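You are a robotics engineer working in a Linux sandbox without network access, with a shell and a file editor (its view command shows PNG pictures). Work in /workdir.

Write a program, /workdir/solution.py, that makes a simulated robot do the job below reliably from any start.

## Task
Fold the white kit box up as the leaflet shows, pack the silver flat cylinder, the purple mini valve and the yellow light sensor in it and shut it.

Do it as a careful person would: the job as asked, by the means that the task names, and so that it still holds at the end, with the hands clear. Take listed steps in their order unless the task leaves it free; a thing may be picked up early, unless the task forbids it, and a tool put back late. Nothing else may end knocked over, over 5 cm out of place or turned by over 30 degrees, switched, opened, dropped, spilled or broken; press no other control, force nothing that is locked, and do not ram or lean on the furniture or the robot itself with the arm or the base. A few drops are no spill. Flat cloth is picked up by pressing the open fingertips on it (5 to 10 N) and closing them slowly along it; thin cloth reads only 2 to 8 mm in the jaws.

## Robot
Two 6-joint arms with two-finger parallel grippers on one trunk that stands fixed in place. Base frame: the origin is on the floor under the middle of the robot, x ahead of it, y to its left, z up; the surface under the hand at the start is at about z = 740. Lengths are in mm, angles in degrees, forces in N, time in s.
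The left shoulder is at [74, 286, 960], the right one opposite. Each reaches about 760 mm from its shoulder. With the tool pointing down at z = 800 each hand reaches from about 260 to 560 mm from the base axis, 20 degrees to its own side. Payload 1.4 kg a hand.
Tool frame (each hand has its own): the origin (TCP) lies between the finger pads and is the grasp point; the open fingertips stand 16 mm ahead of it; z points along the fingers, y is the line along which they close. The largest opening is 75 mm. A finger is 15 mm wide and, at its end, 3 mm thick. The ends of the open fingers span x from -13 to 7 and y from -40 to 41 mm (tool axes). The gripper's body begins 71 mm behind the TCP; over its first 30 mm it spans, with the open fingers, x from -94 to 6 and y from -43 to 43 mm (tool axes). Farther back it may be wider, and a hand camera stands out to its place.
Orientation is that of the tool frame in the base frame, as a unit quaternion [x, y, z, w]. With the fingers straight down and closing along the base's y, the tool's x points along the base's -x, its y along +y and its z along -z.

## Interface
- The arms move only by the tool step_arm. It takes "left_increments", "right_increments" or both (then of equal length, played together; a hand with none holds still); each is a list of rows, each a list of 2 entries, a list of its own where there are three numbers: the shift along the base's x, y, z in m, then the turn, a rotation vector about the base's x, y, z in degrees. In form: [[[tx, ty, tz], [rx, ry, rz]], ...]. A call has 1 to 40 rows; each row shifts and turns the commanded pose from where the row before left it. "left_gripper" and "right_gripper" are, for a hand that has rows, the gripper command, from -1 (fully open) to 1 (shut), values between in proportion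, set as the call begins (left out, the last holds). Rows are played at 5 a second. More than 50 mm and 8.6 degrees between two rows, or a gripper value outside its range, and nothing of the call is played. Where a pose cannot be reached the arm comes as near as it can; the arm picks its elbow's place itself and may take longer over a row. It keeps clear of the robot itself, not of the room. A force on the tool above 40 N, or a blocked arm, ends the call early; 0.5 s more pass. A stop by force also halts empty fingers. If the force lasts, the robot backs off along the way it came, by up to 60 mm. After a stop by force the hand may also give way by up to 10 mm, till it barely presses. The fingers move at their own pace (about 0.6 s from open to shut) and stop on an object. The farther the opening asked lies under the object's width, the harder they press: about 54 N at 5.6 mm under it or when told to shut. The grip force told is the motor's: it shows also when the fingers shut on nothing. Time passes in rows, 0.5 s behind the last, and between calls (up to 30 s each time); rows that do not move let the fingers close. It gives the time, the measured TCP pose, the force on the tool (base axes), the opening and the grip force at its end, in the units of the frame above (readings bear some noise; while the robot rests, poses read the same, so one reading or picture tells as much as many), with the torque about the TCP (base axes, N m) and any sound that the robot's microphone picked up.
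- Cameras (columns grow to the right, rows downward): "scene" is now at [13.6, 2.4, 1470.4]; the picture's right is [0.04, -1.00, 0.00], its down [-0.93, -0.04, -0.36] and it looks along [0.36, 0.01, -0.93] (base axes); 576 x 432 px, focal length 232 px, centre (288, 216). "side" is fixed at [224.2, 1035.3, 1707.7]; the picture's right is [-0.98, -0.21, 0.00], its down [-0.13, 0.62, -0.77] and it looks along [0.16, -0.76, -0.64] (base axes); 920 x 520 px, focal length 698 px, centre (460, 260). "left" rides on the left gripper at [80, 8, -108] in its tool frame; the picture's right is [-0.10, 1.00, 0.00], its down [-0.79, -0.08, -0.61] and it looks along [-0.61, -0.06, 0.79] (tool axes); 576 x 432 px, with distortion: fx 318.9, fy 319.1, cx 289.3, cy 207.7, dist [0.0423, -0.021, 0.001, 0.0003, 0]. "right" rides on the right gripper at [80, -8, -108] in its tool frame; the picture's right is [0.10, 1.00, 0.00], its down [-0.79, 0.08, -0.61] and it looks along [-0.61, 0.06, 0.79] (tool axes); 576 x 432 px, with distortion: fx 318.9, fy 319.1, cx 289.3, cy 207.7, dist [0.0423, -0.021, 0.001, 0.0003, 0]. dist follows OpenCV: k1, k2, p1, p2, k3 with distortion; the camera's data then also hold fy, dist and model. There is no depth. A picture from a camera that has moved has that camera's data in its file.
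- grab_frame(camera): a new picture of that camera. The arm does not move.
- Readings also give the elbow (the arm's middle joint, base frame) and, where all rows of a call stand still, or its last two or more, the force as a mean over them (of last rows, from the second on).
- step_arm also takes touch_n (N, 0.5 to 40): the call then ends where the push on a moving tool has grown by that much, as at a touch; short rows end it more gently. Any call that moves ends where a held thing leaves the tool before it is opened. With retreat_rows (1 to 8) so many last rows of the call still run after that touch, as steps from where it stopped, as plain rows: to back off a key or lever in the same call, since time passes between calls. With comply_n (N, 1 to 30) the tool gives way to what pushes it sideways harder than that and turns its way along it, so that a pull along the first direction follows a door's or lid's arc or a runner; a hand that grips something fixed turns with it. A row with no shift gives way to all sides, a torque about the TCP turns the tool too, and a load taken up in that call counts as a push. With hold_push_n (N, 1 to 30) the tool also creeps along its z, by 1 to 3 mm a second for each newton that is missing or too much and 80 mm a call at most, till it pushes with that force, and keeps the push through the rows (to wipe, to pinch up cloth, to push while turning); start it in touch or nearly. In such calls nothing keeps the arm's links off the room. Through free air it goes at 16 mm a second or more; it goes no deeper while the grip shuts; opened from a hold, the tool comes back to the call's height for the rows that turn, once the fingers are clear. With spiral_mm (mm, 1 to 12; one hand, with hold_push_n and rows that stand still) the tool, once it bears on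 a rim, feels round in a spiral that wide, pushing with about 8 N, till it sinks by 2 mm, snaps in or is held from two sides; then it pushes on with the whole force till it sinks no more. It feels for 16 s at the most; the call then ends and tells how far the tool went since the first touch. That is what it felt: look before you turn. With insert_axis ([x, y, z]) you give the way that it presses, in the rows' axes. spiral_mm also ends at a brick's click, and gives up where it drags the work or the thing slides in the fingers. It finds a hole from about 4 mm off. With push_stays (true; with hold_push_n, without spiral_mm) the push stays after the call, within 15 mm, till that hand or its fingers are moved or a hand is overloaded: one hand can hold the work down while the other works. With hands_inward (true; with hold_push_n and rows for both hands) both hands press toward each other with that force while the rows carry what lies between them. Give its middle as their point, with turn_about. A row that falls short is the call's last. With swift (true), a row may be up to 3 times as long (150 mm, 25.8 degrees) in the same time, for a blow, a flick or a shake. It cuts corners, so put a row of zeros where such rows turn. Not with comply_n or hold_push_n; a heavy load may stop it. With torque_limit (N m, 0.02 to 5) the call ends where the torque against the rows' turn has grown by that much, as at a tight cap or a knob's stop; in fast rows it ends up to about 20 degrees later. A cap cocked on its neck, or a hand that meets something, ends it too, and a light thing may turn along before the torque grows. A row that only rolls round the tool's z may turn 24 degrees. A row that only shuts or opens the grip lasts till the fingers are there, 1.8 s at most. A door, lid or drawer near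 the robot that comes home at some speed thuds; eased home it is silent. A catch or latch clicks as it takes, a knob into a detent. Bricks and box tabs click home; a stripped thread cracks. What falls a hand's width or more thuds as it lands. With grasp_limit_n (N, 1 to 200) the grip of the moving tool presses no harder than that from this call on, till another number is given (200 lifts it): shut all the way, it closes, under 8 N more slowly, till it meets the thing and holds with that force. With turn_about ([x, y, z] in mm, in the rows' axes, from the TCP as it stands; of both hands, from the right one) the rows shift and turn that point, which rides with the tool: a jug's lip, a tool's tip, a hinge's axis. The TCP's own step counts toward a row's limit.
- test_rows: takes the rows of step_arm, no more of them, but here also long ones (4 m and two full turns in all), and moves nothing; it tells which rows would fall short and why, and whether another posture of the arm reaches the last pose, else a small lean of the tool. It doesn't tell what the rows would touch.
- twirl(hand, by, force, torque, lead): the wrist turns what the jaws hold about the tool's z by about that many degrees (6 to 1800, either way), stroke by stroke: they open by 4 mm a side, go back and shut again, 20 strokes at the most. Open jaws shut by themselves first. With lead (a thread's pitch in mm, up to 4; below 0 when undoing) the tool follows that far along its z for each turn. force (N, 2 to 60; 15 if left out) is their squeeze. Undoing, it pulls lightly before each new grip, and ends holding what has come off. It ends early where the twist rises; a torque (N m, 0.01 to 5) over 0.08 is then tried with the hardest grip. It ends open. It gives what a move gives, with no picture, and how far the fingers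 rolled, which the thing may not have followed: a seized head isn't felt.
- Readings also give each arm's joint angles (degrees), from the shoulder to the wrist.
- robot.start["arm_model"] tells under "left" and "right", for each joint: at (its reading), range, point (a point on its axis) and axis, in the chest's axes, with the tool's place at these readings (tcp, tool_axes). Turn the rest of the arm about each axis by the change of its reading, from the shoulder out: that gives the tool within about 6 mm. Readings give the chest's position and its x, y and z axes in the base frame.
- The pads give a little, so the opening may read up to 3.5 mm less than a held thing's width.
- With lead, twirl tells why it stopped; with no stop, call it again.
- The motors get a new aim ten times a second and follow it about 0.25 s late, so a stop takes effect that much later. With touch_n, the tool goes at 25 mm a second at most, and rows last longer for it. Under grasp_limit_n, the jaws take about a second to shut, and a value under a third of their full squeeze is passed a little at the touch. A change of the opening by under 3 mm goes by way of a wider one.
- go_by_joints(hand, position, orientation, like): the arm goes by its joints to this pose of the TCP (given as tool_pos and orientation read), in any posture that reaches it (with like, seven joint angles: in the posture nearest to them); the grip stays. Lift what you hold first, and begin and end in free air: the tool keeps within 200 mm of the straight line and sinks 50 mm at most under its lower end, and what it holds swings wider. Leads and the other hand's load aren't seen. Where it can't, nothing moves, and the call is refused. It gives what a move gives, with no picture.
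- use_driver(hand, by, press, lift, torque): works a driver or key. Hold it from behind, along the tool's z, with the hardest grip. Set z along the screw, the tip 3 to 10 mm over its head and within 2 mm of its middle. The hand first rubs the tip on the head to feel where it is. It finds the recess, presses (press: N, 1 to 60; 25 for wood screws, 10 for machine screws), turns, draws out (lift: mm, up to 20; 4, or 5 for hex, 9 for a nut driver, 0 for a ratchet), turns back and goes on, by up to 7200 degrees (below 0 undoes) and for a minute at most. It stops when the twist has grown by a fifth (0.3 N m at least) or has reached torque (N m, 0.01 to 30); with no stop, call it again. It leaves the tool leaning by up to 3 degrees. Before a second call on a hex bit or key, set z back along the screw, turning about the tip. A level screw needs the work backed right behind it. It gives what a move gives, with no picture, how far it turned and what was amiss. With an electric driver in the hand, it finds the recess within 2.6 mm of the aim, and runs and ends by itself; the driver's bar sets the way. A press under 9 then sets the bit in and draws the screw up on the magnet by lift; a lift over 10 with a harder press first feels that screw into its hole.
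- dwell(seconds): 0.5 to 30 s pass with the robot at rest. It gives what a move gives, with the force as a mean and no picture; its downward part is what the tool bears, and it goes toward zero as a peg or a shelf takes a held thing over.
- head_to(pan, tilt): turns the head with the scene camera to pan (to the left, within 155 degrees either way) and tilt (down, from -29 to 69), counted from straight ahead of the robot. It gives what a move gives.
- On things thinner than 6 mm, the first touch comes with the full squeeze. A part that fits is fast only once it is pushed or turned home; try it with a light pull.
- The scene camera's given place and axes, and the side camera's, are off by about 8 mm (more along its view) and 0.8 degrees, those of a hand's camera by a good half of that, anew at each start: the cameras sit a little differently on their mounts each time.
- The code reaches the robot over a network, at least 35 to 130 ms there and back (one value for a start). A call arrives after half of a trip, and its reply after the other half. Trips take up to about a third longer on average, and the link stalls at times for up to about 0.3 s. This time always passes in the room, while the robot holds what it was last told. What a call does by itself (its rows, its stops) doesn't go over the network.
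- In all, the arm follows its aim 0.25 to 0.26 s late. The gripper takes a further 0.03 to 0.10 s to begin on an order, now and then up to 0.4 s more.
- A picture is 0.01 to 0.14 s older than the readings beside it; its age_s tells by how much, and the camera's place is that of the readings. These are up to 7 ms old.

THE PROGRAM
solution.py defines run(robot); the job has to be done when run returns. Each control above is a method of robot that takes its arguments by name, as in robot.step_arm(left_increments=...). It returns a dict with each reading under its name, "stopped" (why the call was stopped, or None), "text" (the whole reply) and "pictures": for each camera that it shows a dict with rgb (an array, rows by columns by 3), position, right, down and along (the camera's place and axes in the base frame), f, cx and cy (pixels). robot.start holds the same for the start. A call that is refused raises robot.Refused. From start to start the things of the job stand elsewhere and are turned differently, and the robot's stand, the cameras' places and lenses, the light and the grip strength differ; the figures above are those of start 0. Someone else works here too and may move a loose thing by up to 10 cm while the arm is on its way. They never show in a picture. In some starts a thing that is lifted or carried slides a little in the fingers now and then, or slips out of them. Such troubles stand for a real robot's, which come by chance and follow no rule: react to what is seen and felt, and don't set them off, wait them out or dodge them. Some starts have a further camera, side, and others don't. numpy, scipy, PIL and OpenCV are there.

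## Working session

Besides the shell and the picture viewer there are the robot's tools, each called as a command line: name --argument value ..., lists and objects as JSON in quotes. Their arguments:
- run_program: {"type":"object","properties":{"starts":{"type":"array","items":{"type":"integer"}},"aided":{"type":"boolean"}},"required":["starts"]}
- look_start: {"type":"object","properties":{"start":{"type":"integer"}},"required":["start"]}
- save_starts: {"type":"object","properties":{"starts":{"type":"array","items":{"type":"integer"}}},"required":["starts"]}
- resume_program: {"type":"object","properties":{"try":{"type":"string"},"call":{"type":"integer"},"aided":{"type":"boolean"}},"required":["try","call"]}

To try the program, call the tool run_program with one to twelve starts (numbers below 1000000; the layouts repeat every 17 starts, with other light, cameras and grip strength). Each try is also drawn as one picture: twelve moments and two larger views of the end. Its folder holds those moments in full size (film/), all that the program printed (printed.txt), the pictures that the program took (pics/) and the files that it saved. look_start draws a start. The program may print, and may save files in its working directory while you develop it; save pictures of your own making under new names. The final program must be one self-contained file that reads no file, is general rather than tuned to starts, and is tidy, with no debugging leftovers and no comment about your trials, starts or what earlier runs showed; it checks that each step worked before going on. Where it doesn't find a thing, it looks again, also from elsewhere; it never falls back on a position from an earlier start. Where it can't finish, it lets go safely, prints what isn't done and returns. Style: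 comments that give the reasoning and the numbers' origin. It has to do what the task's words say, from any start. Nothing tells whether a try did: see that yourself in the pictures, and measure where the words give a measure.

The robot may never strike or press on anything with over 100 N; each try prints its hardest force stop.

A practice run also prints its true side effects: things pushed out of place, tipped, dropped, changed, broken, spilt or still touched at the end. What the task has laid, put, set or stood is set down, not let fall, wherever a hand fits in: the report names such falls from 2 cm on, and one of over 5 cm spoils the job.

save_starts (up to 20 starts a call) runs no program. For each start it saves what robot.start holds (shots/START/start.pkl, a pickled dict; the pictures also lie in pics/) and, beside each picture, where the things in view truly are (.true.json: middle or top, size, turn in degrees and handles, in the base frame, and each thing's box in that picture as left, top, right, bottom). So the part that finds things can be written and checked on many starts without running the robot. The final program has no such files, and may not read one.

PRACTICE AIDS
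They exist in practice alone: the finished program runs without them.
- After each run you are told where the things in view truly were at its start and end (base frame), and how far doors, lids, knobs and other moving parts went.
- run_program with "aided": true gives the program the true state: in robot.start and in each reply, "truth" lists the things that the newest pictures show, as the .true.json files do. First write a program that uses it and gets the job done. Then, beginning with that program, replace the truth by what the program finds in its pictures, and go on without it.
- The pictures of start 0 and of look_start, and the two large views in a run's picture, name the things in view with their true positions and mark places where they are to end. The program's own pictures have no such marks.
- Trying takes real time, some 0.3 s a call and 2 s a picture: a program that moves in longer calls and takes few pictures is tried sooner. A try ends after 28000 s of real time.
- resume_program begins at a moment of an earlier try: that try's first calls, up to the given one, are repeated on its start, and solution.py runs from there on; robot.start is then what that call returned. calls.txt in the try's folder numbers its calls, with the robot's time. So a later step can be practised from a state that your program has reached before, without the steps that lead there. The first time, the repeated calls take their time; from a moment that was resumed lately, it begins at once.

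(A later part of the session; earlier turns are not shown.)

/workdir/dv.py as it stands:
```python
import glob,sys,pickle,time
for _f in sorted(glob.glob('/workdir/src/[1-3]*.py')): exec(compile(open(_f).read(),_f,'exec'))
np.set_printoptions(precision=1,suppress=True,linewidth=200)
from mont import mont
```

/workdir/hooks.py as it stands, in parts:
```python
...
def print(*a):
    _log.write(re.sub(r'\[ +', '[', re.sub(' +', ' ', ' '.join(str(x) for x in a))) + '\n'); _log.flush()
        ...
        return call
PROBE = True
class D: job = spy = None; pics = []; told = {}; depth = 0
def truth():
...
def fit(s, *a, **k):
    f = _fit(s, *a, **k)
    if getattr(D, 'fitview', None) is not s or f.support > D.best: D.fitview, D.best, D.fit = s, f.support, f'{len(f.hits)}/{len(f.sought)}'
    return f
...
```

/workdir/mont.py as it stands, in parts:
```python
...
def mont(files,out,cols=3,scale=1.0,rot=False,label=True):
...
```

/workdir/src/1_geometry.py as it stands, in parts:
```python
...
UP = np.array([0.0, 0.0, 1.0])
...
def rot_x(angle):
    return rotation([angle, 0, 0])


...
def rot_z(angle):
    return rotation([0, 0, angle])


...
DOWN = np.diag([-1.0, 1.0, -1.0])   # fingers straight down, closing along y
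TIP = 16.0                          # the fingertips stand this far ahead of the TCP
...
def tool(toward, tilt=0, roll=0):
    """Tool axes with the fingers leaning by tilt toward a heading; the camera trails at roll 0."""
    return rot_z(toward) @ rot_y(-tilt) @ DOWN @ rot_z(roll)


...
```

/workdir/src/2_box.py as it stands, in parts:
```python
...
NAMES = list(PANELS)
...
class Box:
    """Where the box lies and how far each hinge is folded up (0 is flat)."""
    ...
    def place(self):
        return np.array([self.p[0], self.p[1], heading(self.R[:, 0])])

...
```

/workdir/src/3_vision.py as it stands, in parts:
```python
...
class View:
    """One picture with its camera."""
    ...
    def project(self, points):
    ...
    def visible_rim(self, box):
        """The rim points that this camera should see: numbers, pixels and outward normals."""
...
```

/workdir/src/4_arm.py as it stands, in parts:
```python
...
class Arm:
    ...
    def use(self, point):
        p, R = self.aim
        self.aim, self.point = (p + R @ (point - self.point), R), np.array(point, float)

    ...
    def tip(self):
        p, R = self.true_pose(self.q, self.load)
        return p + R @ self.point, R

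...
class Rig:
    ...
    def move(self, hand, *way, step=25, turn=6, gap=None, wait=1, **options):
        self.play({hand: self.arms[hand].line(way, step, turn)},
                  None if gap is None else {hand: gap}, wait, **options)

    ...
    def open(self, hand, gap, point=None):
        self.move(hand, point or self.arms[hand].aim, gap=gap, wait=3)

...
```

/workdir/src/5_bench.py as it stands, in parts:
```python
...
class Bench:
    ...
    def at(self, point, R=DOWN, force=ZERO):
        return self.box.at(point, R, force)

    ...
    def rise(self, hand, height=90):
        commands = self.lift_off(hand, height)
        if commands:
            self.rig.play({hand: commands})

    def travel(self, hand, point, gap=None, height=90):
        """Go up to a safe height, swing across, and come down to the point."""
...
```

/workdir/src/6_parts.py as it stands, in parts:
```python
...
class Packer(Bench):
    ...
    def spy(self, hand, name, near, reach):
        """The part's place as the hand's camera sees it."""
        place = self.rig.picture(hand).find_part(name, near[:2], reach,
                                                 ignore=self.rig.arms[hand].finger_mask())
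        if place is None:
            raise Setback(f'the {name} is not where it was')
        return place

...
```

run_program --starts '[9,11]' --aided true

```text
start 9: the program ran to its end; ended at 980 s after 420 calls; force stops 1, the hardest at 40 N; side effects: none; picture: runs/055_start9/film.png
truly, at the start (base frame, mm): white kit box middle [349.0, -75.0, 741.0], turned 2.0 degrees; silver flat cylinder middle [301.0, 320.0, 749.0], turned -109.0 degrees; white kit box inside top [349.0, -74.0, 743.0], turned 2.0 degrees; purple mini valve middle [376.0, -560.0, 749.0], turned -61.0 degrees; yellow light sensor middle [538.0, -286.0, 749.0], turned 55.0 degrees; white kit box inner wall middle [354.0, -235.0, 741.0], turned to 0.0 degrees (shut 90.0, open 0.0); white kit box left back ear middle [230.0, 26.0, 741.0], turned to 0.0 degrees (shut 90.0, open 0.0); white kit box wall top middle [353.0, -209.0, 741.0], turned to -0.0 degrees (shut 90.0, open 0.0); white kit box front wall middle [352.0, -181.0, 741.0], turned to -0.0 degrees (shut 90.0, open 0.0); white kit box back wall middle [346.0, 30.0, 741.0], turned to -0.0 degrees (shut 90.0, open 0.0); white kit box left lid wing middle [237.0, 131.0, 741.0], turned to 0.0 degrees (shut 90.0, open 0.0); white kit box left side middle [233.0, -79.0, 741.0], turned to 0.0 degrees (shut 90.0, open 0.0); white kit box left front ear middle [237.0, -186.0, 741.0], turned to -0.0 degrees (shut 90.0, open 0.0); white kit box lid middle [343.0, 131.0, 741.0], turned to 0.0 degrees (shut 90.0, open 0.0); white kit box right front ear middle [468.0, -179.0, 741.0], turned to -0.0 degrees (shut 90.0, open 0.0); white kit box right back ear middle [461.0, 33.0, 741.0], turned to 0.0 degrees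 (shut 90.0, open 0.0)
truly, at the end (base frame, mm): white kit box middle [365.0, -77.0, 741.0], turned 1.0 degrees; silver flat cylinder middle [282.0, 381.0, 749.0], turned -160.0 degrees; white kit box inside top [365.0, -76.0, 743.0], turned 1.0 degrees; purple mini valve middle [376.0, -560.0, 749.0], turned -61.0 degrees; yellow light sensor middle [461.0, -367.0, 749.0], turned -5.0 degrees
truly, parts that move: white kit box inner wall turns from 90 (shut) to 0 (open) degrees: 0 at the start, -0.2 to 110.2 on the way, 98.7 at the end; white kit box left back ear turns from 90 (shut) to 0 (open) degrees: 0 at the start, -25.1 to 155.4 on the way, 90.7 at the end; white kit box wall top turns from 90 (shut) to 0 (open) degrees: -0 at the start, -0 to 97.8 on the way, 80.4 at the end; white kit box front wall turns from 90 (shut) to 0 (open) degrees: -0 at the start, -0.1 to 90.6 on the way, 89.5 at the end; white kit box back wall turns from 90 (shut) to 0 (open) degrees: -0 at the start, -0.5 to 10.6 on the way, 0 at the end; white kit box left lid wing turns from 90 (shut) to 0 (open) degrees: 0 at the start, 0 to 1.5 on the way, 0.8 at the end; white kit box left side turns from 90 (shut) to 0 (open) degrees: 0 at the start, -0.1 to 145.1 on the way, 88.7 at the end; white kit box left front ear turns from 90 (shut) to 0 (open) degrees: -0 at the start, -25.2 to 156 on the way, 89.6 at the end

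start 11: the program ran to its end; ended at 384 s after 167 calls; force stops 0; side effects: none; picture: runs/055_start11/film.png
truly, at the start (base frame, mm): white kit box middle [479.0, -99.0, 741.0], turned -136.0 degrees; silver flat cylinder middle [380.0, 427.0, 749.0], turned -16.0 degrees; white kit box inside top [480.0, -100.0, 743.0], turned -136.0 degrees; purple mini valve middle [409.0, -312.0, 749.0], turned -151.0 degrees; yellow light sensor middle [374.0, -413.0, 749.0], turned 142.0 degrees; white kit box inner wall middle [367.0, 16.0, 741.0], turned to 0.0 degrees (shut 90.0, open 0.0); white kit box wall top middle [386.0, -4.0, 741.0], turned to -0.0 degrees (shut 90.0, open 0.0); white kit box right side middle [396.0, -180.0, 741.0], turned to 0.0 degrees (shut 90.0, open 0.0); white kit box front wall middle [405.0, -23.0, 741.0], turned to -0.0 degrees (shut 90.0, open 0.0); white kit box right front ear middle [321.0, -103.0, 741.0], turned to -0.0 degrees (shut 90.0, open 0.0); white kit box left front ear middle [486.0, 59.0, 741.0], turned to -0.0 degrees (shut 90.0, open 0.0); white kit box right back ear middle [470.0, -255.0, 741.0], turned to 0.0 degrees (shut 90.0, open 0.0); white kit box back wall middle [553.0, -174.0, 741.0], turned to -0.0 degrees (shut 90.0, open 0.0); white kit box left side middle [561.0, -18.0, 741.0], turned to 0.0 degrees (shut 90.0, open 0.0); white kit box right lid wing middle [550.0, -322.0, 741.0], turned to 0.0 degrees (shut 90.0, open 0.0); white kit box lid middle [623.0, -246.0, 741.0], turned to 0.0 degrees (shut 90.0, open 0.0)
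truly, at the end (base frame, mm): white kit box middle [361.0, 69.0, 741.0], turned -175.0 degrees; silver flat cylinder middle [380.0, 427.0, 749.0], turned -16.0 degrees; white kit box inside top [361.0, 67.0, 743.0], turned -175.0 degrees; purple mini valve middle [412.0, -504.0, 749.0], turned 149.0 degrees; yellow light sensor middle [374.0, -413.0, 749.0], turned 142.0 degrees
truly, parts that move: white kit box inner wall turns from 90 (shut) to 0 (open) degrees: 0 at the start, 0 to 0 on the way, -0 at the end; white kit box wall top turns from 90 (shut) to 0 (open) degrees: -0 at the start, -0 to -0 on the way, -0 at the end; white kit box right side turns from 90 (shut) to 0 (open) degrees: 0 at the start, 0 to 0.4 on the way, 0.3 at the end; white kit box front wall turns from 90 (shut) to 0 (open) degrees: -0 at the start, -0 to -0 on the way, 0 at the end; white kit box right front ear turns from 90 (shut) to 0 (open) degrees: -0 at the start, -0 to -0 on the way, -0 at the end; white kit box left front ear turns from 90 (shut) to 0 (open) degrees: -0 at the start, -0 to -0 on the way, 0 at the end; white kit box right back ear turns from 90 (shut) to 0 (open) degrees: 0 at the start, 0 to 0.3 on the way, 0.3 at the end; white kit box back wall turns from 90 (shut) to 0 (open) degrees: -0 at the start, -0.1 to -0 on the way, 0 at the end
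```

```bash
cd /workdir && grep -v "^ [0-9]* [a-z_/]*:[0-9]* [lr]\[" runs/055_start9/log.txt | cut -c1-190 | grep -v SIGHT; grep -h PLATE runs/055_*/log.txt | sed 's/ [lr]\[.*PLATE/ PLATE/' | cut -c1-200 | head -8
```

```text
STEP 0 begin call 0
DONE 0 begin
STEP 1 calibrate call 5
DONE 1 calibrate
STEP 2 clear_the_way call 24
 25 PART purple mini valve [354. -552. 117.] (376, -560, -61, 9)
 25 PART yellow light sensor [525. -293. 54.] (538, -286, 55, 9)
 25 PART silver flat cylinder [319. 336. 54.] (301, 320, -109, 9)
 27 PART yellow light sensor [538. -281. 54.] (538, -286, 55, 9)
 29 PART yellow light sensor [538. -283. 51.] (538, -286, 55, 9)
FAILED 2 clear_the_way
STEP 2 clear_the_way call 43
 46 PART purple mini valve [354. -551. 117.] (376, -560, -61, 9)
 46 PART yellow light sensor [442. -365. 168.] (461, -367, -5, 9)
 46 PART silver flat cylinder [319. 336. 54.] (301, 320, -109, 9)
 48 PART silver flat cylinder [309. 322. 69.] (301, 320, -109, 9)
 50 PART silver flat cylinder [309. 321. 66.] (301, 320, -109, 9)
FAILED 2 clear_the_way
STEP 2 clear_the_way call 67
 70 PART purple mini valve [354. -552. 117.] (376, -560, -61, 9)
 70 PART yellow light sensor [442. -365. 168.] (461, -367, -5, 9)
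 70 PART silver flat cylinder [306. 392. 39.] (282, 381, -160, 9)
DONE 2 clear_the_way
STEP 3 slide call 70
DONE 3 slide
STEP 4 calibrate call 92
DONE 4 calibrate
STEP 5 loosen_side[-1] call 129
 138 LOOK right d [0.2 0.7 0.1] err [-1.6 -0.3 -0.4] side+=0(0) 248/253 
 150 LOOK right d [-0.6 0.1 -0.2] err [-2.2 -0.1 -0.6] side-=9(8) 243/247 
DONE 5 loosen_side[-1]
STEP 6 loosen_side[1] call 152
 157 LOOK right d [0.4 -0.3 -0. ] err [-1.7 -0.5 -0.6] side-=9(8) 234/238 
 173 LOOK right d [2. -3.5 -0. ] err [-0.8 -3. -0.7] side+=11(10) 268/295 
DONE 6 loosen_side[1]
STEP 7 fold_side[1] call 175
 183 LOOK right d [-0.8 2.3 0.2] err [-1.6 -0.8 -0.4] side+=11(10) 249/281 
 196 LOOK right d [1.5 -1.5 -0.2] err [0.9 -2.3 -0.7] side+=87(87) 152/186 
DONE 7 fold_side[1]
STEP 8 fold_side[-1] call 196
 198 LOOK right d [-2.6 1.8 -0. ] err [-1.7 -0.5 -0.7] side-=13(12) 162/182 
 216 LOOK right d [2. 0.9 0.4] err [-0.7 1.4 -0.3] side-=85(86) 122/153 
DONE 8 fold_side[-1]
STEP 9 fold_ear['right', -1] call 216
 226 LOOK right d [-1.9 -0.9 0.1] err [-2.7 0.5 -0.3] front ear-=-12(-11) side-=85(86) 121/139 
 238 LOOK right d [0.8 -3.1 -1.1] err [-0.9 -2.6 -0.4] front ear-=90(92) side-=88(87) 191/281 
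DONE 9 fold_ear['right', -1]
STEP 10 fold_ear['right', 1] call 238
 240 LOOK right d [1.2 -0.5 0.1] err [0.3 -3.2 -0.2] front ear+=-12(-13) side+=88(87) 152/192 
 251 LOOK right d [-1.9 0.8 0.4] err [-1.6 -1.3 0.2] front ear+=72(90) side+=88(87) 130/162 
FAILED 10 fold_ear['right', 1]
STEP 10 fold_ear['right', 1] call 251
 253 LOOK right d [1. -1.1 -0.3] err [-0.6 -2.5 -0.1] front ear+=72(90) side+=88(87) 135/174 
 263 LOOK right d [-1.2 0.3 0. ] err [-1.9 -2.2 -0.1] front ear+=90(90) side+=88(87) 131/153 
DONE 10 fold_ear['right', 1]
STEP 11 fold_ear['left', 1] call 263
 273 LOOK left d [3.5 0.2 0.1] err [1.7 -2. 0. ] back ear+=-12(-13) side+=92(87) 131/182 
 283 LOOK left d [-3. 0.2 -0.4] err [-1.4 -1.8 -0.4] back ear+=90(90) side+=87(88) 106/122 
DONE 11 fold_ear['left', 1]
STEP 12 fold_ear['left', -1] call 283
 285 LOOK left d [1.1 -0.8 0.1] err [-0.3 -2.6 -0.4] back ear-=-11(-11) side-=87(87) 125/159 
 297 LOOK left d [1. 1.7 0.3] err [0.8 -0.9 -0.1] back ear-=90(91) side-=87(87) 158/237 
DONE 12 fold_ear['left', -1]
STEP 13 loosen_front call 297
 307 LOOK right d [-2.7 -0.9 -0.4] err [-1.9 -1.8 -0.4] 143/271 
 317 LOOK right d [0.7 1. -0.2] err [-1.2 -0.8 -0.7] front=13(13) 113/229 
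DONE 13 loosen_front
STEP 14 raise_front call 317
 326 LOOK right d [-1.2 -3.3 0.1] err [-2.5 -4.1 -0.6] front=48(43) inner=16(1) top=22(42) 96/176 
DONE 14 raise_front
STEP 15 roll_front call 326
 351 LOOK right d [-0.5 -1.7 -0.3] err [-3. -4.8 -0.8] front=68(90) inner=56(98) top=46(81) 64/147 
FAILED 15 roll_front
STEP 15 roll_front call 351
 370 LOOK right d [0.4 -0.9 0. ] err [-3.5 -5.7 -0.8] front=68(90) inner=55(98) top=45(81) 65/144 
FAILED 15 roll_front
STEP 15 roll_front call 370
 391 LOOK right d [-0.5 -0.4 -0.1] err [-4. -5.1 -0.9] front=62(90) inner=34(99) top=36(80) 62/143 
FAILED 15 roll_front
STEP 15 roll_front call 391
 412 LOOK right d [-1. -0.3 0.1] err [-5. -5.3 -0.8] front=67(90) inner=53(99) top=42(80) 59/144 
FAILED 15 roll_front
Not done: locking the inner wall, and all that comes after it.
The hands are not clear yet: stopped in row 2 (left hand): the force on the tool passed its limit at 40 N (the readings are from after the stop); the commanded pose is now the measured one.
END 420 {'box': (365, -77, 1, 1), 'cylinder': (282, 381, -160, 9), 'valve': (376, -560, -61, 9), 'sensor': (461, -367, -5, 9)}
 64 slide:1166 PLATE 27 every row is in reach box=(378,-22,-23,1)
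 66 slide:1166 PLATE 23 right hand would fall short: row 9 (row 9: the arm would meet the robot's body; short by 4.0 mm and 0.0 degrees; no clear posture reaches the last pos box=(378,-23,-23,1)
 64 clear_the_way/set_aside:1374 PLATE 26 every row is in reach cylinder=(281,381,-160,10,'tilt',1)
 66 clear_the_way/set_aside:1374 PLATE 27 every row is in reach cylinder=(282,381,-160,9)
 136 loosen_side/pin:1465 PLATE 27 left hand would fall short: row 7, 8, 9 (row 7: the arm would meet the robot's body; short by 4.0 mm and 0.0 degrees; no clear posture reaches the las 
 159 loosen_side:1476 PLATE 12 right hand would fall short: row 4, 5, 6, 7, 8, 9 (row 4: the arm would meet the robot's body; short by 4.0 mm and 0.0 degrees; no clear posture reach 
 161 loosen_side:1477 PLATE 25 right hand would fall short: row 7, 8, 9 (row 7: the arm would meet the robot's body; short by 3.0 mm and 0.0 degrees; no clear posture reaches the la 
 163 loosen_side:1480 PLATE 15 right hand would fall short: row 5, 6, 7, 8, 9 (row 5: the arm would meet the robot's body; short by 4.0 mm and 0.0 degrees; no clear posture reaches 
```

```bash
cd /workdir && cat mont.py; cat > ov.py <<'EOF'
"""ov.py RUN n... : pictures with the fitted (green) and true (red) outlines; env RAW=1 for none, Z=zoom"""
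from dv import *
import os
def load(run): return {e['n']:e for e in pickle.load(open(glob.glob(f'/workdir/runs/{run}*/log.pkl')[0],'rb'))}
def view(e):
    v=View({**e['pic'],'rgb':cv2.imdecode(e['pic']['rgb'],1)}); v.p,v.R,v.pivot=e['pose']; return v
def rgb(e): return cv2.imdecode(e['pic']['rgb'],1)[...,::-1].copy()
def true_box(e):
    t=e['truth']; a=dict(e['box'][1]); a.update({k:v for k,v in t.items() if k in NAMES}); return Box(*(t['box'][:3] if 'box' in t else e['box'][0]),a)
def draw(im,v,box,col,z=1):
    n,px,_=v.visible_rim(box)
    for x in px: cv2.circle(im,tuple(np.int32((x+.5)*z)),1,col,-1)
if __name__=='__main__':
    L=load(sys.argv[1]); ims=[]
    for n in map(int,sys.argv[2:]):
        e=L[n]; v=view(e); im=rgb(e); z=float(os.environ.get('Z',1)); im=cv2.resize(im,None,fx=z,fy=z,interpolation=cv2.INTER_CUBIC)
        if 'result' in e and not os.environ.get('RAW'): draw(im,v,Box(*e['result'][0],e['result'][1]),(0,200,0),z)
        if e['cam']=='scene' and z>1: c=v.project(Box(*e['box'][0]).at([0,60,40])[0])*z; im=cv2.getRectSubPix(im,(576,432),tuple(map(float,c)))
        ims.append(im)
    mont(ims,'v/a.png',min(len(ims),int(os.environ.get('C',3))))
EOF
RAW=1 python3 ov.py 055_start9 251 238 283 326 351 317; grep -v "^ [0-9]* [a-z_/]*:[0-9]* [lr]\[" runs/055_start11/log.txt | cut -c1-190 | grep -v SIGHT | tail -22
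```

```text
import sys,cv2,numpy as np
def mont(files,out,cols=3,scale=1.0,rot=False,label=True):
    ims=[]
    for f in files:
        im=cv2.imread(f) if isinstance(f,str) else f
        if rot and isinstance(f,str) and ('left' in f or 'right' in f): im=im[::-1,::-1].copy()
        if scale!=1: im=cv2.resize(im,None,fx=scale,fy=scale,interpolation=cv2.INTER_CUBIC if scale>1 else cv2.INTER_AREA)
        if label and isinstance(f,str): cv2.putText(im,f.split('/')[-1][:-4],(4,14),0,0.5,(0,0,255),1)
        ims.append(im)
    h=max(i.shape[0] for i in ims); w=max(i.shape[1] for i in ims)
    rows=(len(ims)+cols-1)//cols
    M=np.zeros((rows*h,cols*w,3),np.uint8)
    for k,i in enumerate(ims): M[k//cols*h:k//cols*h+i.shape[0],k%cols*w:k%cols*w+i.shape[1]]=i
    cv2.imwrite(out,M)
if __name__=='__main__':
    mont(sys.argv[4:],sys.argv[1],int(sys.argv[2]),float(sys.argv[3]),rot=True)
 28 PART purple mini valve [409. 320. 156.] (409, 312, -29, 9)
 28 PART yellow light sensor [372. 425. 39.] (374, 413, 38, 9)
 28 PART silver flat cylinder [401. -422. 33.] (380, -427, -164, 9)
 30 PART purple mini valve [407. 321. 153.] (409, 312, -29, 9)
FAILED 2 clear_the_way
STEP 2 clear_the_way call 45
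 48 PART purple mini valve [403. 515. 36.] (412, 504, 31, 9)
 48 PART yellow light sensor [372. 424. 42.] (374, 413, 38, 9)
 48 PART silver flat cylinder [401. -422. 33.] (380, -427, -164, 9)
DONE 2 clear_the_way
STEP 3 slide call 48
FAILED 3 slide
STEP 3 slide call 74
FAILED 3 slide
STEP 3 slide call 98
FAILED 3 slide
STEP 3 slide call 119
FAILED 3 slide
STEP 3 slide call 143
FAILED 3 slide
Not done: sliding the blank into reach, and all that comes after it.
END 167 {'box': (361, -69, -5, 1), 'cylinder': (380, -427, -164, 9), 'valve': (412, 504, 31, 9), 'sensor': (374, 413, 38, 9)}
```

View /workdir/v/a.png

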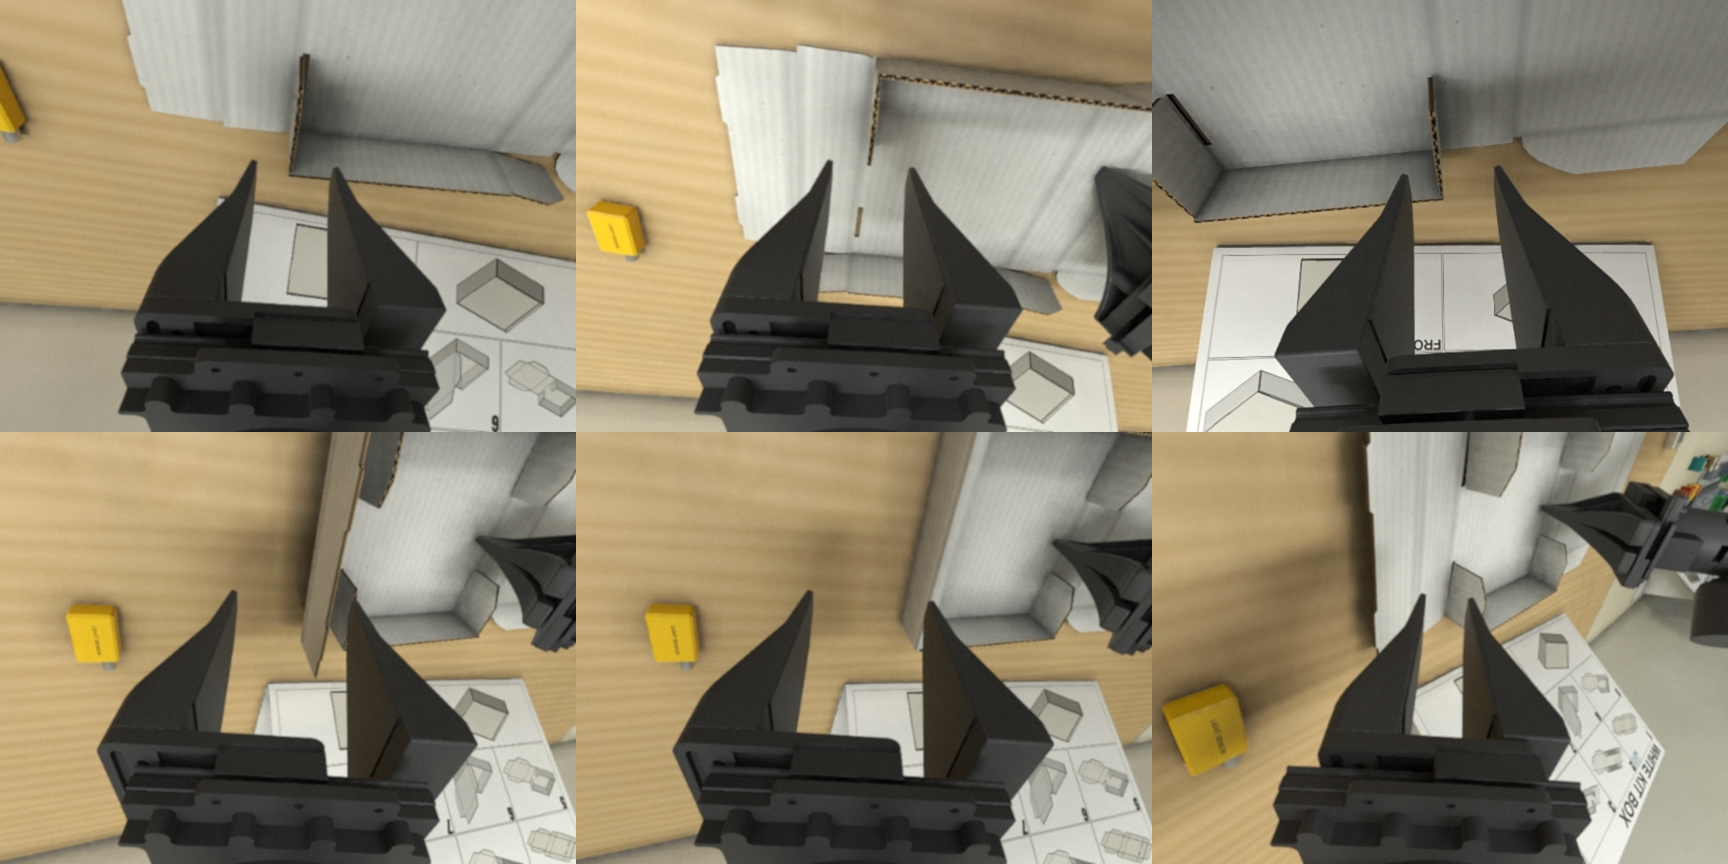

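```bash
cd /workdir && cat > t4.py <<'EOF'
from ov import *
L=load(sys.argv[1]); ims=[]
for n in map(int,sys.argv[2:]):
    e=L[n]; v=view(e); f=v.fit(true_box(e),(8,5,3),[6,6,1.5,.3,.3,2]); z=2 if e['cam']!='scene' else 3.5; im=cv2.resize(rgb(e),None,fx=z,fy=z,interpolation=cv2.INTER_CUBIC)
    num,px,_=v.visible_rim(f.box)
    for k,x in zip(num,px): cv2.circle(im,tuple(np.int32((x+.5)*z)),2,(0,200,0) if k in f.hits else (0,0,255),-1)
    print(n,len(f.hits),len(f.sought),f.box.place-true_box(e).place); ims.append(cv2.getRectSubPix(im,(760,600),tuple(map(float,np.clip(np.median(px,0)*z,[380,300],[576*z-380,432*z-300])))))
mont(ims,'v/a.png',2)
EOF
python3 t4.py 055_start9 351 326; grep "^ [0-9]* slide" runs/055_start11/log.txt | sed -n 1,42p | cut -c1-150
```

```text
351 64 262 [-0.4 -2.8 -0.5]
326 125 223 [-0.8 -2.4 -0.4]
 49 slide/pin:1156 l[1 199 92] e[1 -1 2] F[-1 0 2] g0 
 50 slide/pin:1156 l[-3 197 13] e[-3 -3 -1] F[0 0 1] g0 
 51 slide/pin:1156 l[-5 196 7] e[-5 -4 -7] F[0 0 0] g0 
 52 slide/pin:1156 l[1 200 11] e[1 0 -3] F[-1 0 2] g0 
 53 slide/pin:1156 l[-5 195 6] e[-5 -5 -8] F[-1 0 4] g0 box=(479,99,-44,2)
 54 slide/pin:1156 l[-5 195 2] e[-5 -5 -1] F[0 0 -7] g0 box=(479,99,-44,1)
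 55 slide/pin:1156 r[-2 -20 90] e[-2 0 0] F[0 0 -1] g0 box=(479,99,-44,2)
 56 slide/pin:1156 r[0 -20 16] e[0 0 2] F[-1 1 -3] g0 
 57 slide/pin:1156 r[0 -23 9] e[0 -3 -5] F[0 0 0] g0 
 58 slide/pin:1156 r[-1 -23 8] e[-1 -3 -6] F[0 -1 1] g0 
 59 slide/pin:1156 r[0 -21 11] e[0 -1 -3] F[0 -2 6] g0 
 60 slide/pin:1156 r[2 -20 5] e[2 0 2] F[0 -1 -7] g0 box=(479,99,-44,1)
 61 slide:1161 l[-93 -48 6] e[5 12 3] F[-1 -5 -8] g0 r[51 -218 4] e[0 -2 1] F[1 -3 -9] g0 box=(379,-22,-23,1)
 62 slide:1166 l[-94 -52 6] e[4 9 3] F[-2 -7 -5] g0 r[51 -218 4] e[0 -2 1] F[1 -3 -6] g0 
 64 slide:1166 l[-95 -56 6] e[3 5 3] F[-2 -7 -8] g0 r[52 -218 4] e[0 -3 1] F[1 -2 -6] g0 PLATE 27 every row is in reach box=(378,-22,-23,1)
 66 slide:1166 l[-96 -59 6] e[2 2 3] F[-2 -7 -8] g0 r[52 -218 4] e[0 -3 1] F[1 -2 -6] g0 PLATE 23 right hand would fall short: row 9 (row 9: the arm w
 67 slide:1168 l[-103 -59 6] e[-7 0 0] F[-1 0 -2] g0 r[51 -219 3] e[-1 -1 -1] F[0 0 -6] g0 box=(378,-22,-22,1)
 68 slide/rise:1172 l[-3 198 89] e[0 2 -1] F[0 0 2] g0 
 69 slide/rise:1172 r[-1 -21 89] e[-1 1 -1] F[0 -1 2] g0 box=(378,-22,-22,2)
 70 slide/find_box:1173 l[0 196 132] e[1 1 2] F[0 0 1] g0 
 71 slide/find_box:1173 l[-271 641 231] e[-4 0 1] F[1 0 0] g75 
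 72 slide/find_box:1173 r[4 -22 134] e[2 1 4] F[0 0 0] g0 
 73 slide/find_box:1173 r[-268 -509 238] e[-1 2 8] F[0 0 0] g75 
 75 slide/pin:1156 l[-1 197 89] e[-1 -3 -1] F[0 0 1] g0 
 76 slide/pin:1156 l[-1 198 15] e[-1 -2 1] F[0 0 -1] g0 
 77 slide/pin:1156 l[-2 199 12] e[-2 -1 -2] F[0 0 0] g0 
 78 slide/pin:1156 l[1 200 14] e[1 0 0] F[0 0 3] g0 
 79 slide/pin:1156 l[0 200 3] e[0 0 0] F[0 0 -7] g0 box=(378,-22,-22,1)
 80 slide/pin:1156 r[-1 -22 89] e[-1 -2 -1] F[0 0 0] g0 
 81 slide/pin:1156 r[-3 -21 12] e[-3 -1 -2] F[0 0 1] g0 
 82 slide/pin:1156 r[0 -22 11] e[0 -2 -3] F[0 0 2] g0 
 83 slide/pin:1156 r[0 -16 16] e[0 4 2] F[0 0 0] g0 
 84 slide/pin:1156 r[-1 -22 13] e[-1 -2 -1] F[1 0 1] g0 
 85 slide/pin:1156 r[-1 -23 4] e[-1 -3 1] F[0 0 -8] g0 
 86 slide:1161 l[-56 139 5] e[7 2 2] F[-3 -3 -7] g0 r[13 -62 4] e[0 11 1] F[2 -4 -8] g0 box=(366,-53,-14,1)
 87 slide:1166 l[-60 134 5] e[3 -3 2] F[-3 -2 -5] g0 r[13 -66 5] e[0 6 2] F[1 -5 -7] g0 box=(364,-56,-13,1)
 88 slide:1166 l[-62 132 4] e[1 -5 1] F[-4 -1 -2] g0 r[13 -68 4] e[0 5 1] F[1 -6 -7] g0 box=(364,-57,-13,1)
 89 slide:1166 l[-63 132 4] e[1 -5 1] F[-4 -1 -6] g0 r[13 -68 4] e[0 4 1] F[1 -7 -7] g0 box=(363,-57,-12,1)
 90 slide:1166 l[-64 131 4] e[0 -6 1] F[-4 0 -6] g0 r[13 -69 4] e[1 4 1] F[1 -8 -7] g0 box=(363,-58,-12,1)
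 91 slide:1168 l[-64 131 5] e[0 1 0] F[0 0 -3] g0 r[11 -69 4] e[-2 0 0] F[0 0 -7] g0 
 92 slide/rise:1172 l[-4 196 88] e[-1 2 -2] F[0 0 3] g0 
 93 slide/rise:1172 r[0 -18 86] e[0 2 -4] F[0 0 2] g0 
```

View /workdir/v/a.png

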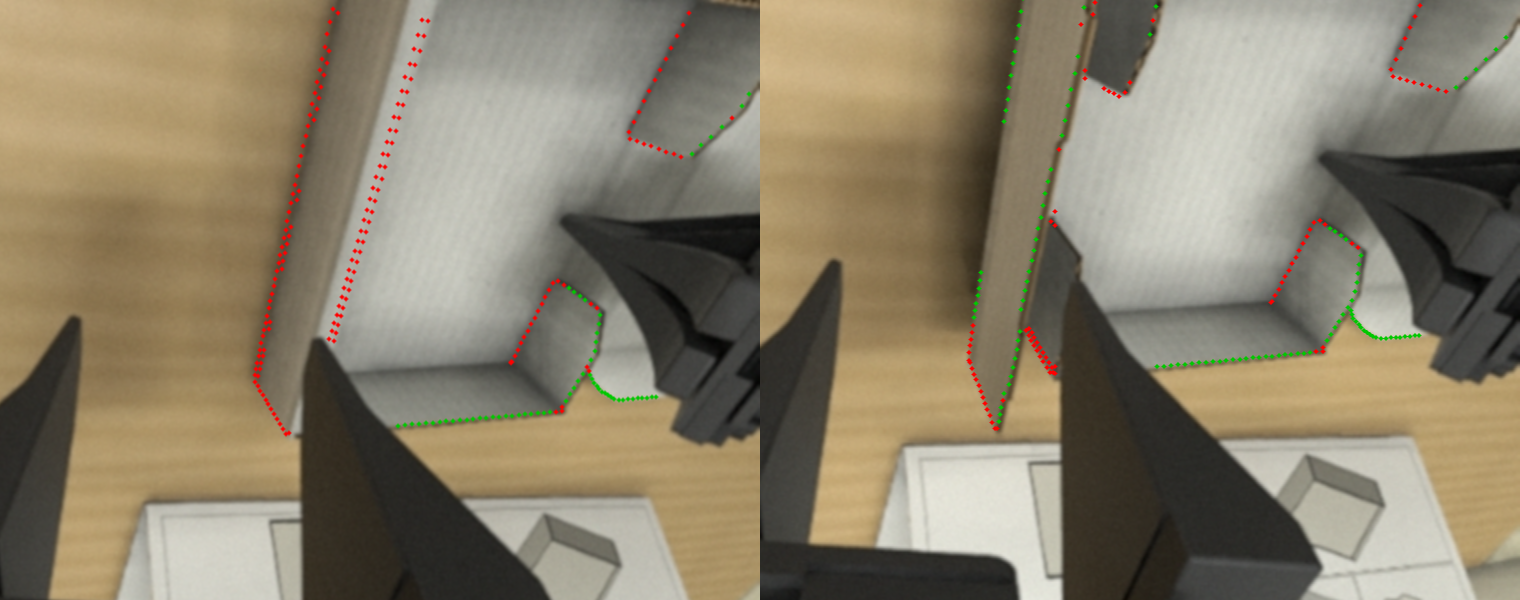

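```bash
cd /workdir && grep "^ [0-9]* slide:\|^ [0-9]* slide/pin.*F\[[-0-9 ]* -[5-9]\]" runs/055_start11/log.txt | sed -n '14,60p' | cut -c1-130 | grep -v PLATE; echo; grep "^ [0-9]* slide:\|^ [0-9]* slide/pin.*F\[[-0-9 ]* -[5-9]\]" runs/055_start9/log.txt | cut -c1-130; grep -n "def shift\|def slide\|def drag" -A14 runs/033*/solution.py | cut -c1-220 | head -30; ls runs/055_start11/film
```

```text
 90 slide:1166 l[-64 131 4] e[0 -6 1] F[-4 0 -6] g0 r[13 -69 4] e[1 4 1] F[1 -8 -7] g0 box=(363,-58,-12,1)
 91 slide:1168 l[-64 131 5] e[0 1 0] F[0 0 -3] g0 r[11 -69 4] e[-2 0 0] F[0 0 -7] g0 
 101 slide/pin:1156 l[-2 200 3] e[-2 0 0] F[0 0 -8] g0 box=(363,-58,-12,2)
 106 slide/pin:1156 r[0 -21 4] e[0 -1 1] F[0 0 -9] g0 box=(363,-58,-12,1)
 107 slide:1161 l[-25 185 5] e[8 0 2] F[-3 -2 -8] g0 r[5 -28 4] e[-2 5 1] F[2 -4 -8] g0 box=(362,-65,-9,1)
 108 slide:1166 l[-28 182 5] e[5 -2 2] F[-4 -1 -7] g0 r[5 -30 4] e[-2 3 1] F[2 -4 -8] g0 box=(362,-66,-9,1)
 109 slide:1166 l[-32 180 5] e[1 -4 2] F[-5 -1 -6] g0 r[6 -31 4] e[0 2 1] F[3 -4 -7] g0 box=(361,-67,-8,1)
 110 slide:1166 l[-35 179 4] e[-2 -5 1] F[-5 0 -7] g0 r[7 -32 4] e[0 2 1] F[3 -5 -7] g0 box=(361,-68,-7,1)
 111 slide:1166 l[-36 179 4] e[-3 -5 1] F[-4 0 -7] g0 r[6 -32 4] e[0 2 1] F[2 -5 -7] g0 
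 112 slide:1168 l[-37 180 5] e[-1 1 0] F[0 0 -7] g0 r[5 -33 4] e[-1 -1 0] F[0 0 -3] g0 
 122 slide/pin:1156 l[-2 201 13] e[-2 1 -1] F[1 0 -6] g0 
 125 slide/pin:1156 l[-1 201 3] e[-1 1 0] F[0 0 -9] g0 
 130 slide/pin:1156 r[-2 -21 4] e[-2 -1 1] F[0 0 -8] g0 
 131 slide:1161 l[-1 200 5] e[13 3 2] F[-4 -2 -7] g0 r[-1 -21 4] e[-4 4 1] F[3 -2 -9] g0 
 132 slide:1166 l[-6 197 5] e[9 1 2] F[-6 -2 -8] g0 r[-1 -21 4] e[-4 3 1] F[3 -2 -8] g0 
 133 slide:1166 l[-21 194 4] e[-6 -3 1] F[-5 -1 -6] g0 r[0 -21 4] e[-3 3 1] F[4 -3 -9] g0 box=(361,-69,-6,1)
 134 slide:1166 l[-27 194 4] e[-13 -3 1] F[-4 0 -9] g0 r[1 -22 4] e[-3 2 1] F[4 -3 -9] g0 
 135 slide:1166 l[-29 194 4] e[-14 -2 1] F[-2 0 -8] g0 r[1 -22 4] e[-3 2 1] F[5 -3 -9] g0 
 136 slide:1168 l[-29 194 5] e[0 0 0] F[0 0 -7] g0 r[0 -22 4] e[0 0 0] F[0 0 -6] g0 
 149 slide/pin:1156 l[-2 200 4] e[-2 0 1] F[0 0 -8] g0 box=(361,-69,-6,2)
 154 slide/pin:1156 r[-1 -21 4] e[-1 -1 1] F[0 0 -8] g0 box=(361,-69,-6,1)
 155 slide:1161 l[-2 199 5] e[8 2 2] F[-4 -2 -8] g0 r[-1 -20 4] e[-4 3 1] F[3 -2 -10] g0 
 156 slide:1166 l[-2 199 5] e[8 1 2] F[-5 -2 -7] g0 r[-1 -20 4] e[-4 3 1] F[3 -2 -10] g0 
 157 slide:1166 l[-14 196 5] e[-4 -2 2] F[-5 -1 -7] g0 r[0 -20 4] e[-3 2 1] F[4 -3 -11] g0 box=(361,-69,-5,1)
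 158 slide:1166 l[-20 195 4] e[-10 -2 1] F[-3 -1 -10] g0 r[0 -20 4] e[-3 2 1] F[4 -3 -11] g0 
 159 slide:1166 l[-20 196 4] e[-10 -2 1] F[-2 -1 -8] g0 r[0 -20 4] e[-3 3 1] F[5 -3 -11] g0 
 160 slide:1168 l[-20 196 4] e[-1 0 1] F[0 0 -10] g0 r[-1 -20 4] e[-1 0 0] F[0 0 -9] g0 

 75 slide/pin:1156 l[-4 204 0] e[-4 4 -3] F[0 0 -6] g0 
 79 slide/pin:1156 r[1 -20 6] e[1 0 3] F[0 0 -9] g0 box=(349,-75,2,1)
 80 slide:1161 l[6 206 0] e[-7 -2 -3] F[4 2 -8] g0 r[6 -18 5] e[-14 -3 2] F[5 0 -11] g0 box=(354,-74,1,1)
 81 slide:1166 l[15 209 0] e[2 1 -3] F[3 1 -6] g0 r[17 -16 6] e[-3 -1 3] F[6 1 -11] g0 box=(362,-72,2,1)
 82 slide:1166 l[19 210 0] e[6 2 -3] F[2 1 -7] g0 r[22 -15 6] e[1 0 3] F[6 1 -11] g0 box=(365,-72,2,1)
 83 slide:1166 l[19 210 0] e[6 2 -3] F[2 1 -7] g0 r[22 -14 6] e[2 1 3] F[6 1 -12] g0 box=(366,-72,2,1)
 84 slide:1166 l[19 211 0] e[6 2 -3] F[1 0 -7] g0 r[22 -14 6] e[2 1 3] F[6 1 -11] g0 
 85 slide:1168 l[19 211 1] e[0 0 0] F[0 0 -9] g0 r[22 -14 6] e[0 0 0] F[0 0 -8] g0 
00_0s.png
01_18s.png
02_50s.png
03_68s.png
04_92s.png
05_111s.png
06_147s.png
07_184s.png
08_220s.png
09_273s.png
10_329s.png
11_384s.png
```

```bash
cd /workdir
sed -i 's|echo "STOP_AT = ${2:-99}"|echo "STOP_AT = ${2:-99}"; [ -n "$X" ] \&\& cat $X|' build && sed -i 's/^PROBE = True/PROBE = False/' hooks.py && cat > e.py <<'EOF'
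def _run(robot, job):
    rig = job.rig; arm = rig.arms['right']; d = 1
    def tb(): return np.array(D.spy.truth['white kit box']['centre'][:2], float) * [1, -1]
    for name, R, gap, pt, push in (('shut t0', tool(30, 0), 0, [2, 0, TIP], 8), ('shut t20', tool(30, 20), 0, [4, 0, TIP], 8), ('shut t40', tool(30, 40), 0, [5, 0, TIP], 8),
                         ('shut t-15', tool(30, -15), 0, [-3, 0, TIP], 8), ('open t0', tool(30, 0), 30, [0, 0, TIP], 8), ('side 30', rot_z(-40) @ rot_x(30) @ DOWN, 0, [0, 0, TIP], 8),
                         ('shut t20 18N', tool(30, 20), 0, [4, 0, TIP], 18), ('shut t20 4N', tool(30, 20), 0, [4, 0, TIP], 4)):
        job.rise('right'); arm.use(pt); p = job.at([0, -20, 3])[0]
        job.travel('right', (p + 40 * UP, R), gap, 40); rig.move('right', (p + 8 * UP, R)); rig.move('right', (p, R), (p, R, -push * UP), step=4)
        a, b = arm.tip()[0], tb(); w = np.array([0, d, 0.]); d = -d
        rig.move('right', (p + 20 * w, R, 0.6 * push * w - push * UP), (p + 60 * w, R, 0.6 * push * w - push * UP), step=6)
        print('RESULT', name, 'tip', arm.tip()[0] - a, 'box', tb() - b, 'F', arm.load)
        job.box = Box(*tb(), job.box.place[2]); rig.move('right', (arm.tip()[0], R))
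    job.rise('right')
EOF
X=e.py ./build dev 99 055_start11 3; grep "^STEP 3" runs/055_start11/log.txt | head -1
```

```text
STEP 3 slide call 48STEP 3 slide call 48
```

resume_program --try "055_start11" --call 48 --aided true

```text
start 11: the program ran to its end; ended at 105 s after 0 calls; force stops 0; side effects: none; picture: runs/056_start11/film.png
truly, at the start (base frame, mm): white kit box middle [479.0, -99.0, 741.0], turned -136.0 degrees; silver flat cylinder middle [380.0, 427.0, 749.0], turned -16.0 degrees; white kit box inside top [480.0, -100.0, 743.0], turned -136.0 degrees; purple mini valve middle [409.0, -312.0, 749.0], turned -151.0 degrees; yellow light sensor middle [374.0, -413.0, 749.0], turned 142.0 degrees; white kit box inner wall middle [367.0, 16.0, 741.0], turned to 0.0 degrees (shut 90.0, open 0.0); white kit box wall top middle [386.0, -4.0, 741.0], turned to -0.0 degrees (shut 90.0, open 0.0); white kit box right side middle [396.0, -180.0, 741.0], turned to 0.0 degrees (shut 90.0, open 0.0); white kit box front wall middle [405.0, -23.0, 741.0], turned to -0.0 degrees (shut 90.0, open 0.0); white kit box right front ear middle [321.0, -103.0, 741.0], turned to -0.0 degrees (shut 90.0, open 0.0); white kit box left front ear middle [486.0, 59.0, 741.0], turned to -0.0 degrees (shut 90.0, open 0.0); white kit box right back ear middle [470.0, -255.0, 741.0], turned to 0.0 degrees (shut 90.0, open 0.0); white kit box back wall middle [553.0, -174.0, 741.0], turned to -0.0 degrees (shut 90.0, open 0.0); white kit box left side middle [561.0, -18.0, 741.0], turned to 0.0 degrees (shut 90.0, open 0.0); white kit box right lid wing middle [550.0, -322.0, 741.0], turned to 0.0 degrees (shut 90.0, open 0.0); white kit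 box lid middle [623.0, -246.0, 741.0], turned to 0.0 degrees (shut 90.0, open 0.0)
truly, at the end (base frame, mm): white kit box middle [479.0, -99.0, 741.0], turned -136.0 degrees; silver flat cylinder middle [380.0, 427.0, 749.0], turned -16.0 degrees; white kit box inside top [480.0, -100.0, 743.0], turned -136.0 degrees; purple mini valve middle [412.0, -504.0, 749.0], turned 149.0 degrees; yellow light sensor middle [374.0, -413.0, 749.0], turned 142.0 degrees
truly, parts that move: white kit box inner wall turns from 90 (shut) to 0 (open) degrees: 0 at the start, 0 to 0 on the way, 0 at the end; white kit box wall top turns from 90 (shut) to 0 (open) degrees: -0 at the start, -0 to -0 on the way, -0 at the end; white kit box right side turns from 90 (shut) to 0 (open) degrees: 0 at the start, 0 to 0 on the way, 0 at the end; white kit box front wall turns from 90 (shut) to 0 (open) degrees: -0 at the start, -0 to -0 on the way, -0 at the end; white kit box right front ear turns from 90 (shut) to 0 (open) degrees: -0 at the start, -0 to -0 on the way, -0 at the end; white kit box left front ear turns from 90 (shut) to 0 (open) degrees: -0 at the start, -0 to -0 on the way, -0 at the end; white kit box right back ear turns from 90 (shut) to 0 (open) degrees: 0 at the start, 0 to 0 on the way, 0 at the end; white kit box back wall turns from 90 (shut) to 0 (open) degrees: -0 at the start, -0 to -0 on the way, -0 at the end
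```

```bash
cd /workdir && grep -h "RESULT\|Error\|Setback" runs/056*/log.txt | cut -c1-200
```

```text
 raise Setback(f'a pose is beyond the reach of the {self.hand} arm')
<run_path>.Setback: a pose is beyond the reach of the right arm
```

```bash
cd /workdir && sed -i 's/job.at(\[0, -20, 3\])/job.at([30, -160, 3])/; s/d = 1$/d = -1/' e.py && X=e.py ./build dev 99 055_start11 3
```

```text
STEP 3 slide call 48
```

resume_program --try "055_start11" --call 48 --aided true

```text
start 11: the program ran to its end; ended at 154 s after 21 calls; force stops 0; side effects: kit box inner is still touched; picture: runs/057_start11/film.png
truly, at the start (base frame, mm): white kit box middle [479.0, -99.0, 741.0], turned -136.0 degrees; silver flat cylinder middle [380.0, 427.0, 749.0], turned -16.0 degrees; white kit box inside top [480.0, -100.0, 743.0], turned -136.0 degrees; purple mini valve middle [409.0, -312.0, 749.0], turned -151.0 degrees; yellow light sensor middle [374.0, -413.0, 749.0], turned 142.0 degrees; white kit box inner wall middle [367.0, 16.0, 741.0], turned to 0.0 degrees (shut 90.0, open 0.0); white kit box wall top middle [386.0, -4.0, 741.0], turned to -0.0 degrees (shut 90.0, open 0.0); white kit box right side middle [396.0, -180.0, 741.0], turned to 0.0 degrees (shut 90.0, open 0.0); white kit box front wall middle [405.0, -23.0, 741.0], turned to -0.0 degrees (shut 90.0, open 0.0); white kit box right front ear middle [321.0, -103.0, 741.0], turned to -0.0 degrees (shut 90.0, open 0.0); white kit box left front ear middle [486.0, 59.0, 741.0], turned to -0.0 degrees (shut 90.0, open 0.0); white kit box right back ear middle [470.0, -255.0, 741.0], turned to 0.0 degrees (shut 90.0, open 0.0); white kit box back wall middle [553.0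, -174.0, 741.0], turned to -0.0 degrees (shut 90.0, open 0.0); white kit box left side middle [561.0, -18.0, 741.0], turned to 0.0 degrees (shut 90.0, open 0.0); white kit box right lid wing middle [550.0, -322.0, 741.0], turned to 0.0 degrees (shut 90.0, open 0.0); white kit box lid middle [623.0, -246.0, 741.0], turned to 0.0 degrees (shut 90.0, open 0.0)
truly, at the end (base frame, mm): white kit box middle [483.0, -66.0, 742.0], turned -139.0 degrees; silver flat cylinder middle [380.0, 427.0, 749.0], turned -16.0 degrees; white kit box inside top [485.0, -67.0, 743.0], turned -139.0 degrees; purple mini valve middle [412.0, -504.0, 749.0], turned 149.0 degrees; yellow light sensor middle [374.0, -413.0, 749.0], turned 142.0 degrees; white kit box inner wall middle [379.0, 56.0, 741.0], turned to 0.0 degrees (shut 90.0, open 0.0); white kit box wall top middle [397.0, 35.0, 741.0], turned to -0.0 degrees (shut 90.0, open 0.0); white kit box front wall middle [415.0, 15.0, 741.0], turned to -0.0 degrees (shut 90.0, open 0.0); white kit box left front ear middle [501.0, 91.0, 742.0], turned to 0.0 degrees (shut 90.0, open 0.0); white kit box right front ear middle [326.0, -59.0, 742.0], turned to 0.1 degrees (shut 90.0, open 0.0); white kit box left side middle [571.0, 9.0, 742.0], turned to 0.1 degrees (shut 90.0, open 0.0); white kit box right side middle [396.0, -141.0, 742.0], turned to 0.1 degrees (shut 90.0, open 0.0); white kit box back wall middle [552.0, -146.0, 742.0], turned to -0.0 degrees (shut 90.0, open 0.0); white kit box left back ear middle [640.0, -71.0, 742.0], turned to 0.0 degrees (shut 90.0, open 0.0); white kit box right back ear middle [464.0, -221.0, 742.0], turned to 0.0 degrees (shut 90.0, open 0.0); white kit box lid middle [617.0, -223.0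, 742.0], turned to -0.0 degrees (shut 90.0, open 0.0)
truly, parts that move: white kit box inner wall turns from 90 (shut) to 0 (open) degrees: 0 at the start, -0.1 to 0.1 on the way, 0 at the end; white kit box wall top turns from 90 (shut) to 0 (open) degrees: -0 at the start, -0.1 to -0 on the way, -0 at the end; white kit box right side turns from 90 (shut) to 0 (open) degrees: 0 at the start, 0 to 0.1 on the way, 0.1 at the end; white kit box front wall turns from 90 (shut) to 0 (open) degrees: -0 at the start, -0 to 0.1 on the way, -0 at the end; white kit box right front ear turns from 90 (shut) to 0 (open) degrees: -0 at the start, -0 to 0.1 on the way, 0.1 at the end; white kit box left front ear turns from 90 (shut) to 0 (open) degrees: -0 at the start, -0 to -0 on the way, 0 at the end; white kit box right back ear turns from 90 (shut) to 0 (open) degrees: 0 at the start, 0 to 0 on the way, 0 at the end; white kit box back wall turns from 90 (shut) to 0 (open) degrees: -0 at the start, -0 to -0 on the way, -0 at the end
```

```bash
cd /workdir && grep -h "RESULT\|Error\|Setback" runs/057*/log.txt | cut -c1-200
```

```text
RESULT shut t0 tip [9.2 -59.8 -0. ] box [-5. -51.] F [-0.5 -4.6 -9.1]
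RESULT shut t20 tip [4.6 73.5 0.1] box [16. 60.] F [-0.1 3.4 -7.2]
RESULT shut t40 tip [3.2 -60.6 0.5] box [-7. -42.] F [-0.3 -4.2 -8.6]
 raise Setback(f'a pose is beyond the reach of the {self.hand} arm')
<run_path>.Setback: a pose is beyond the reach of the right arm
```

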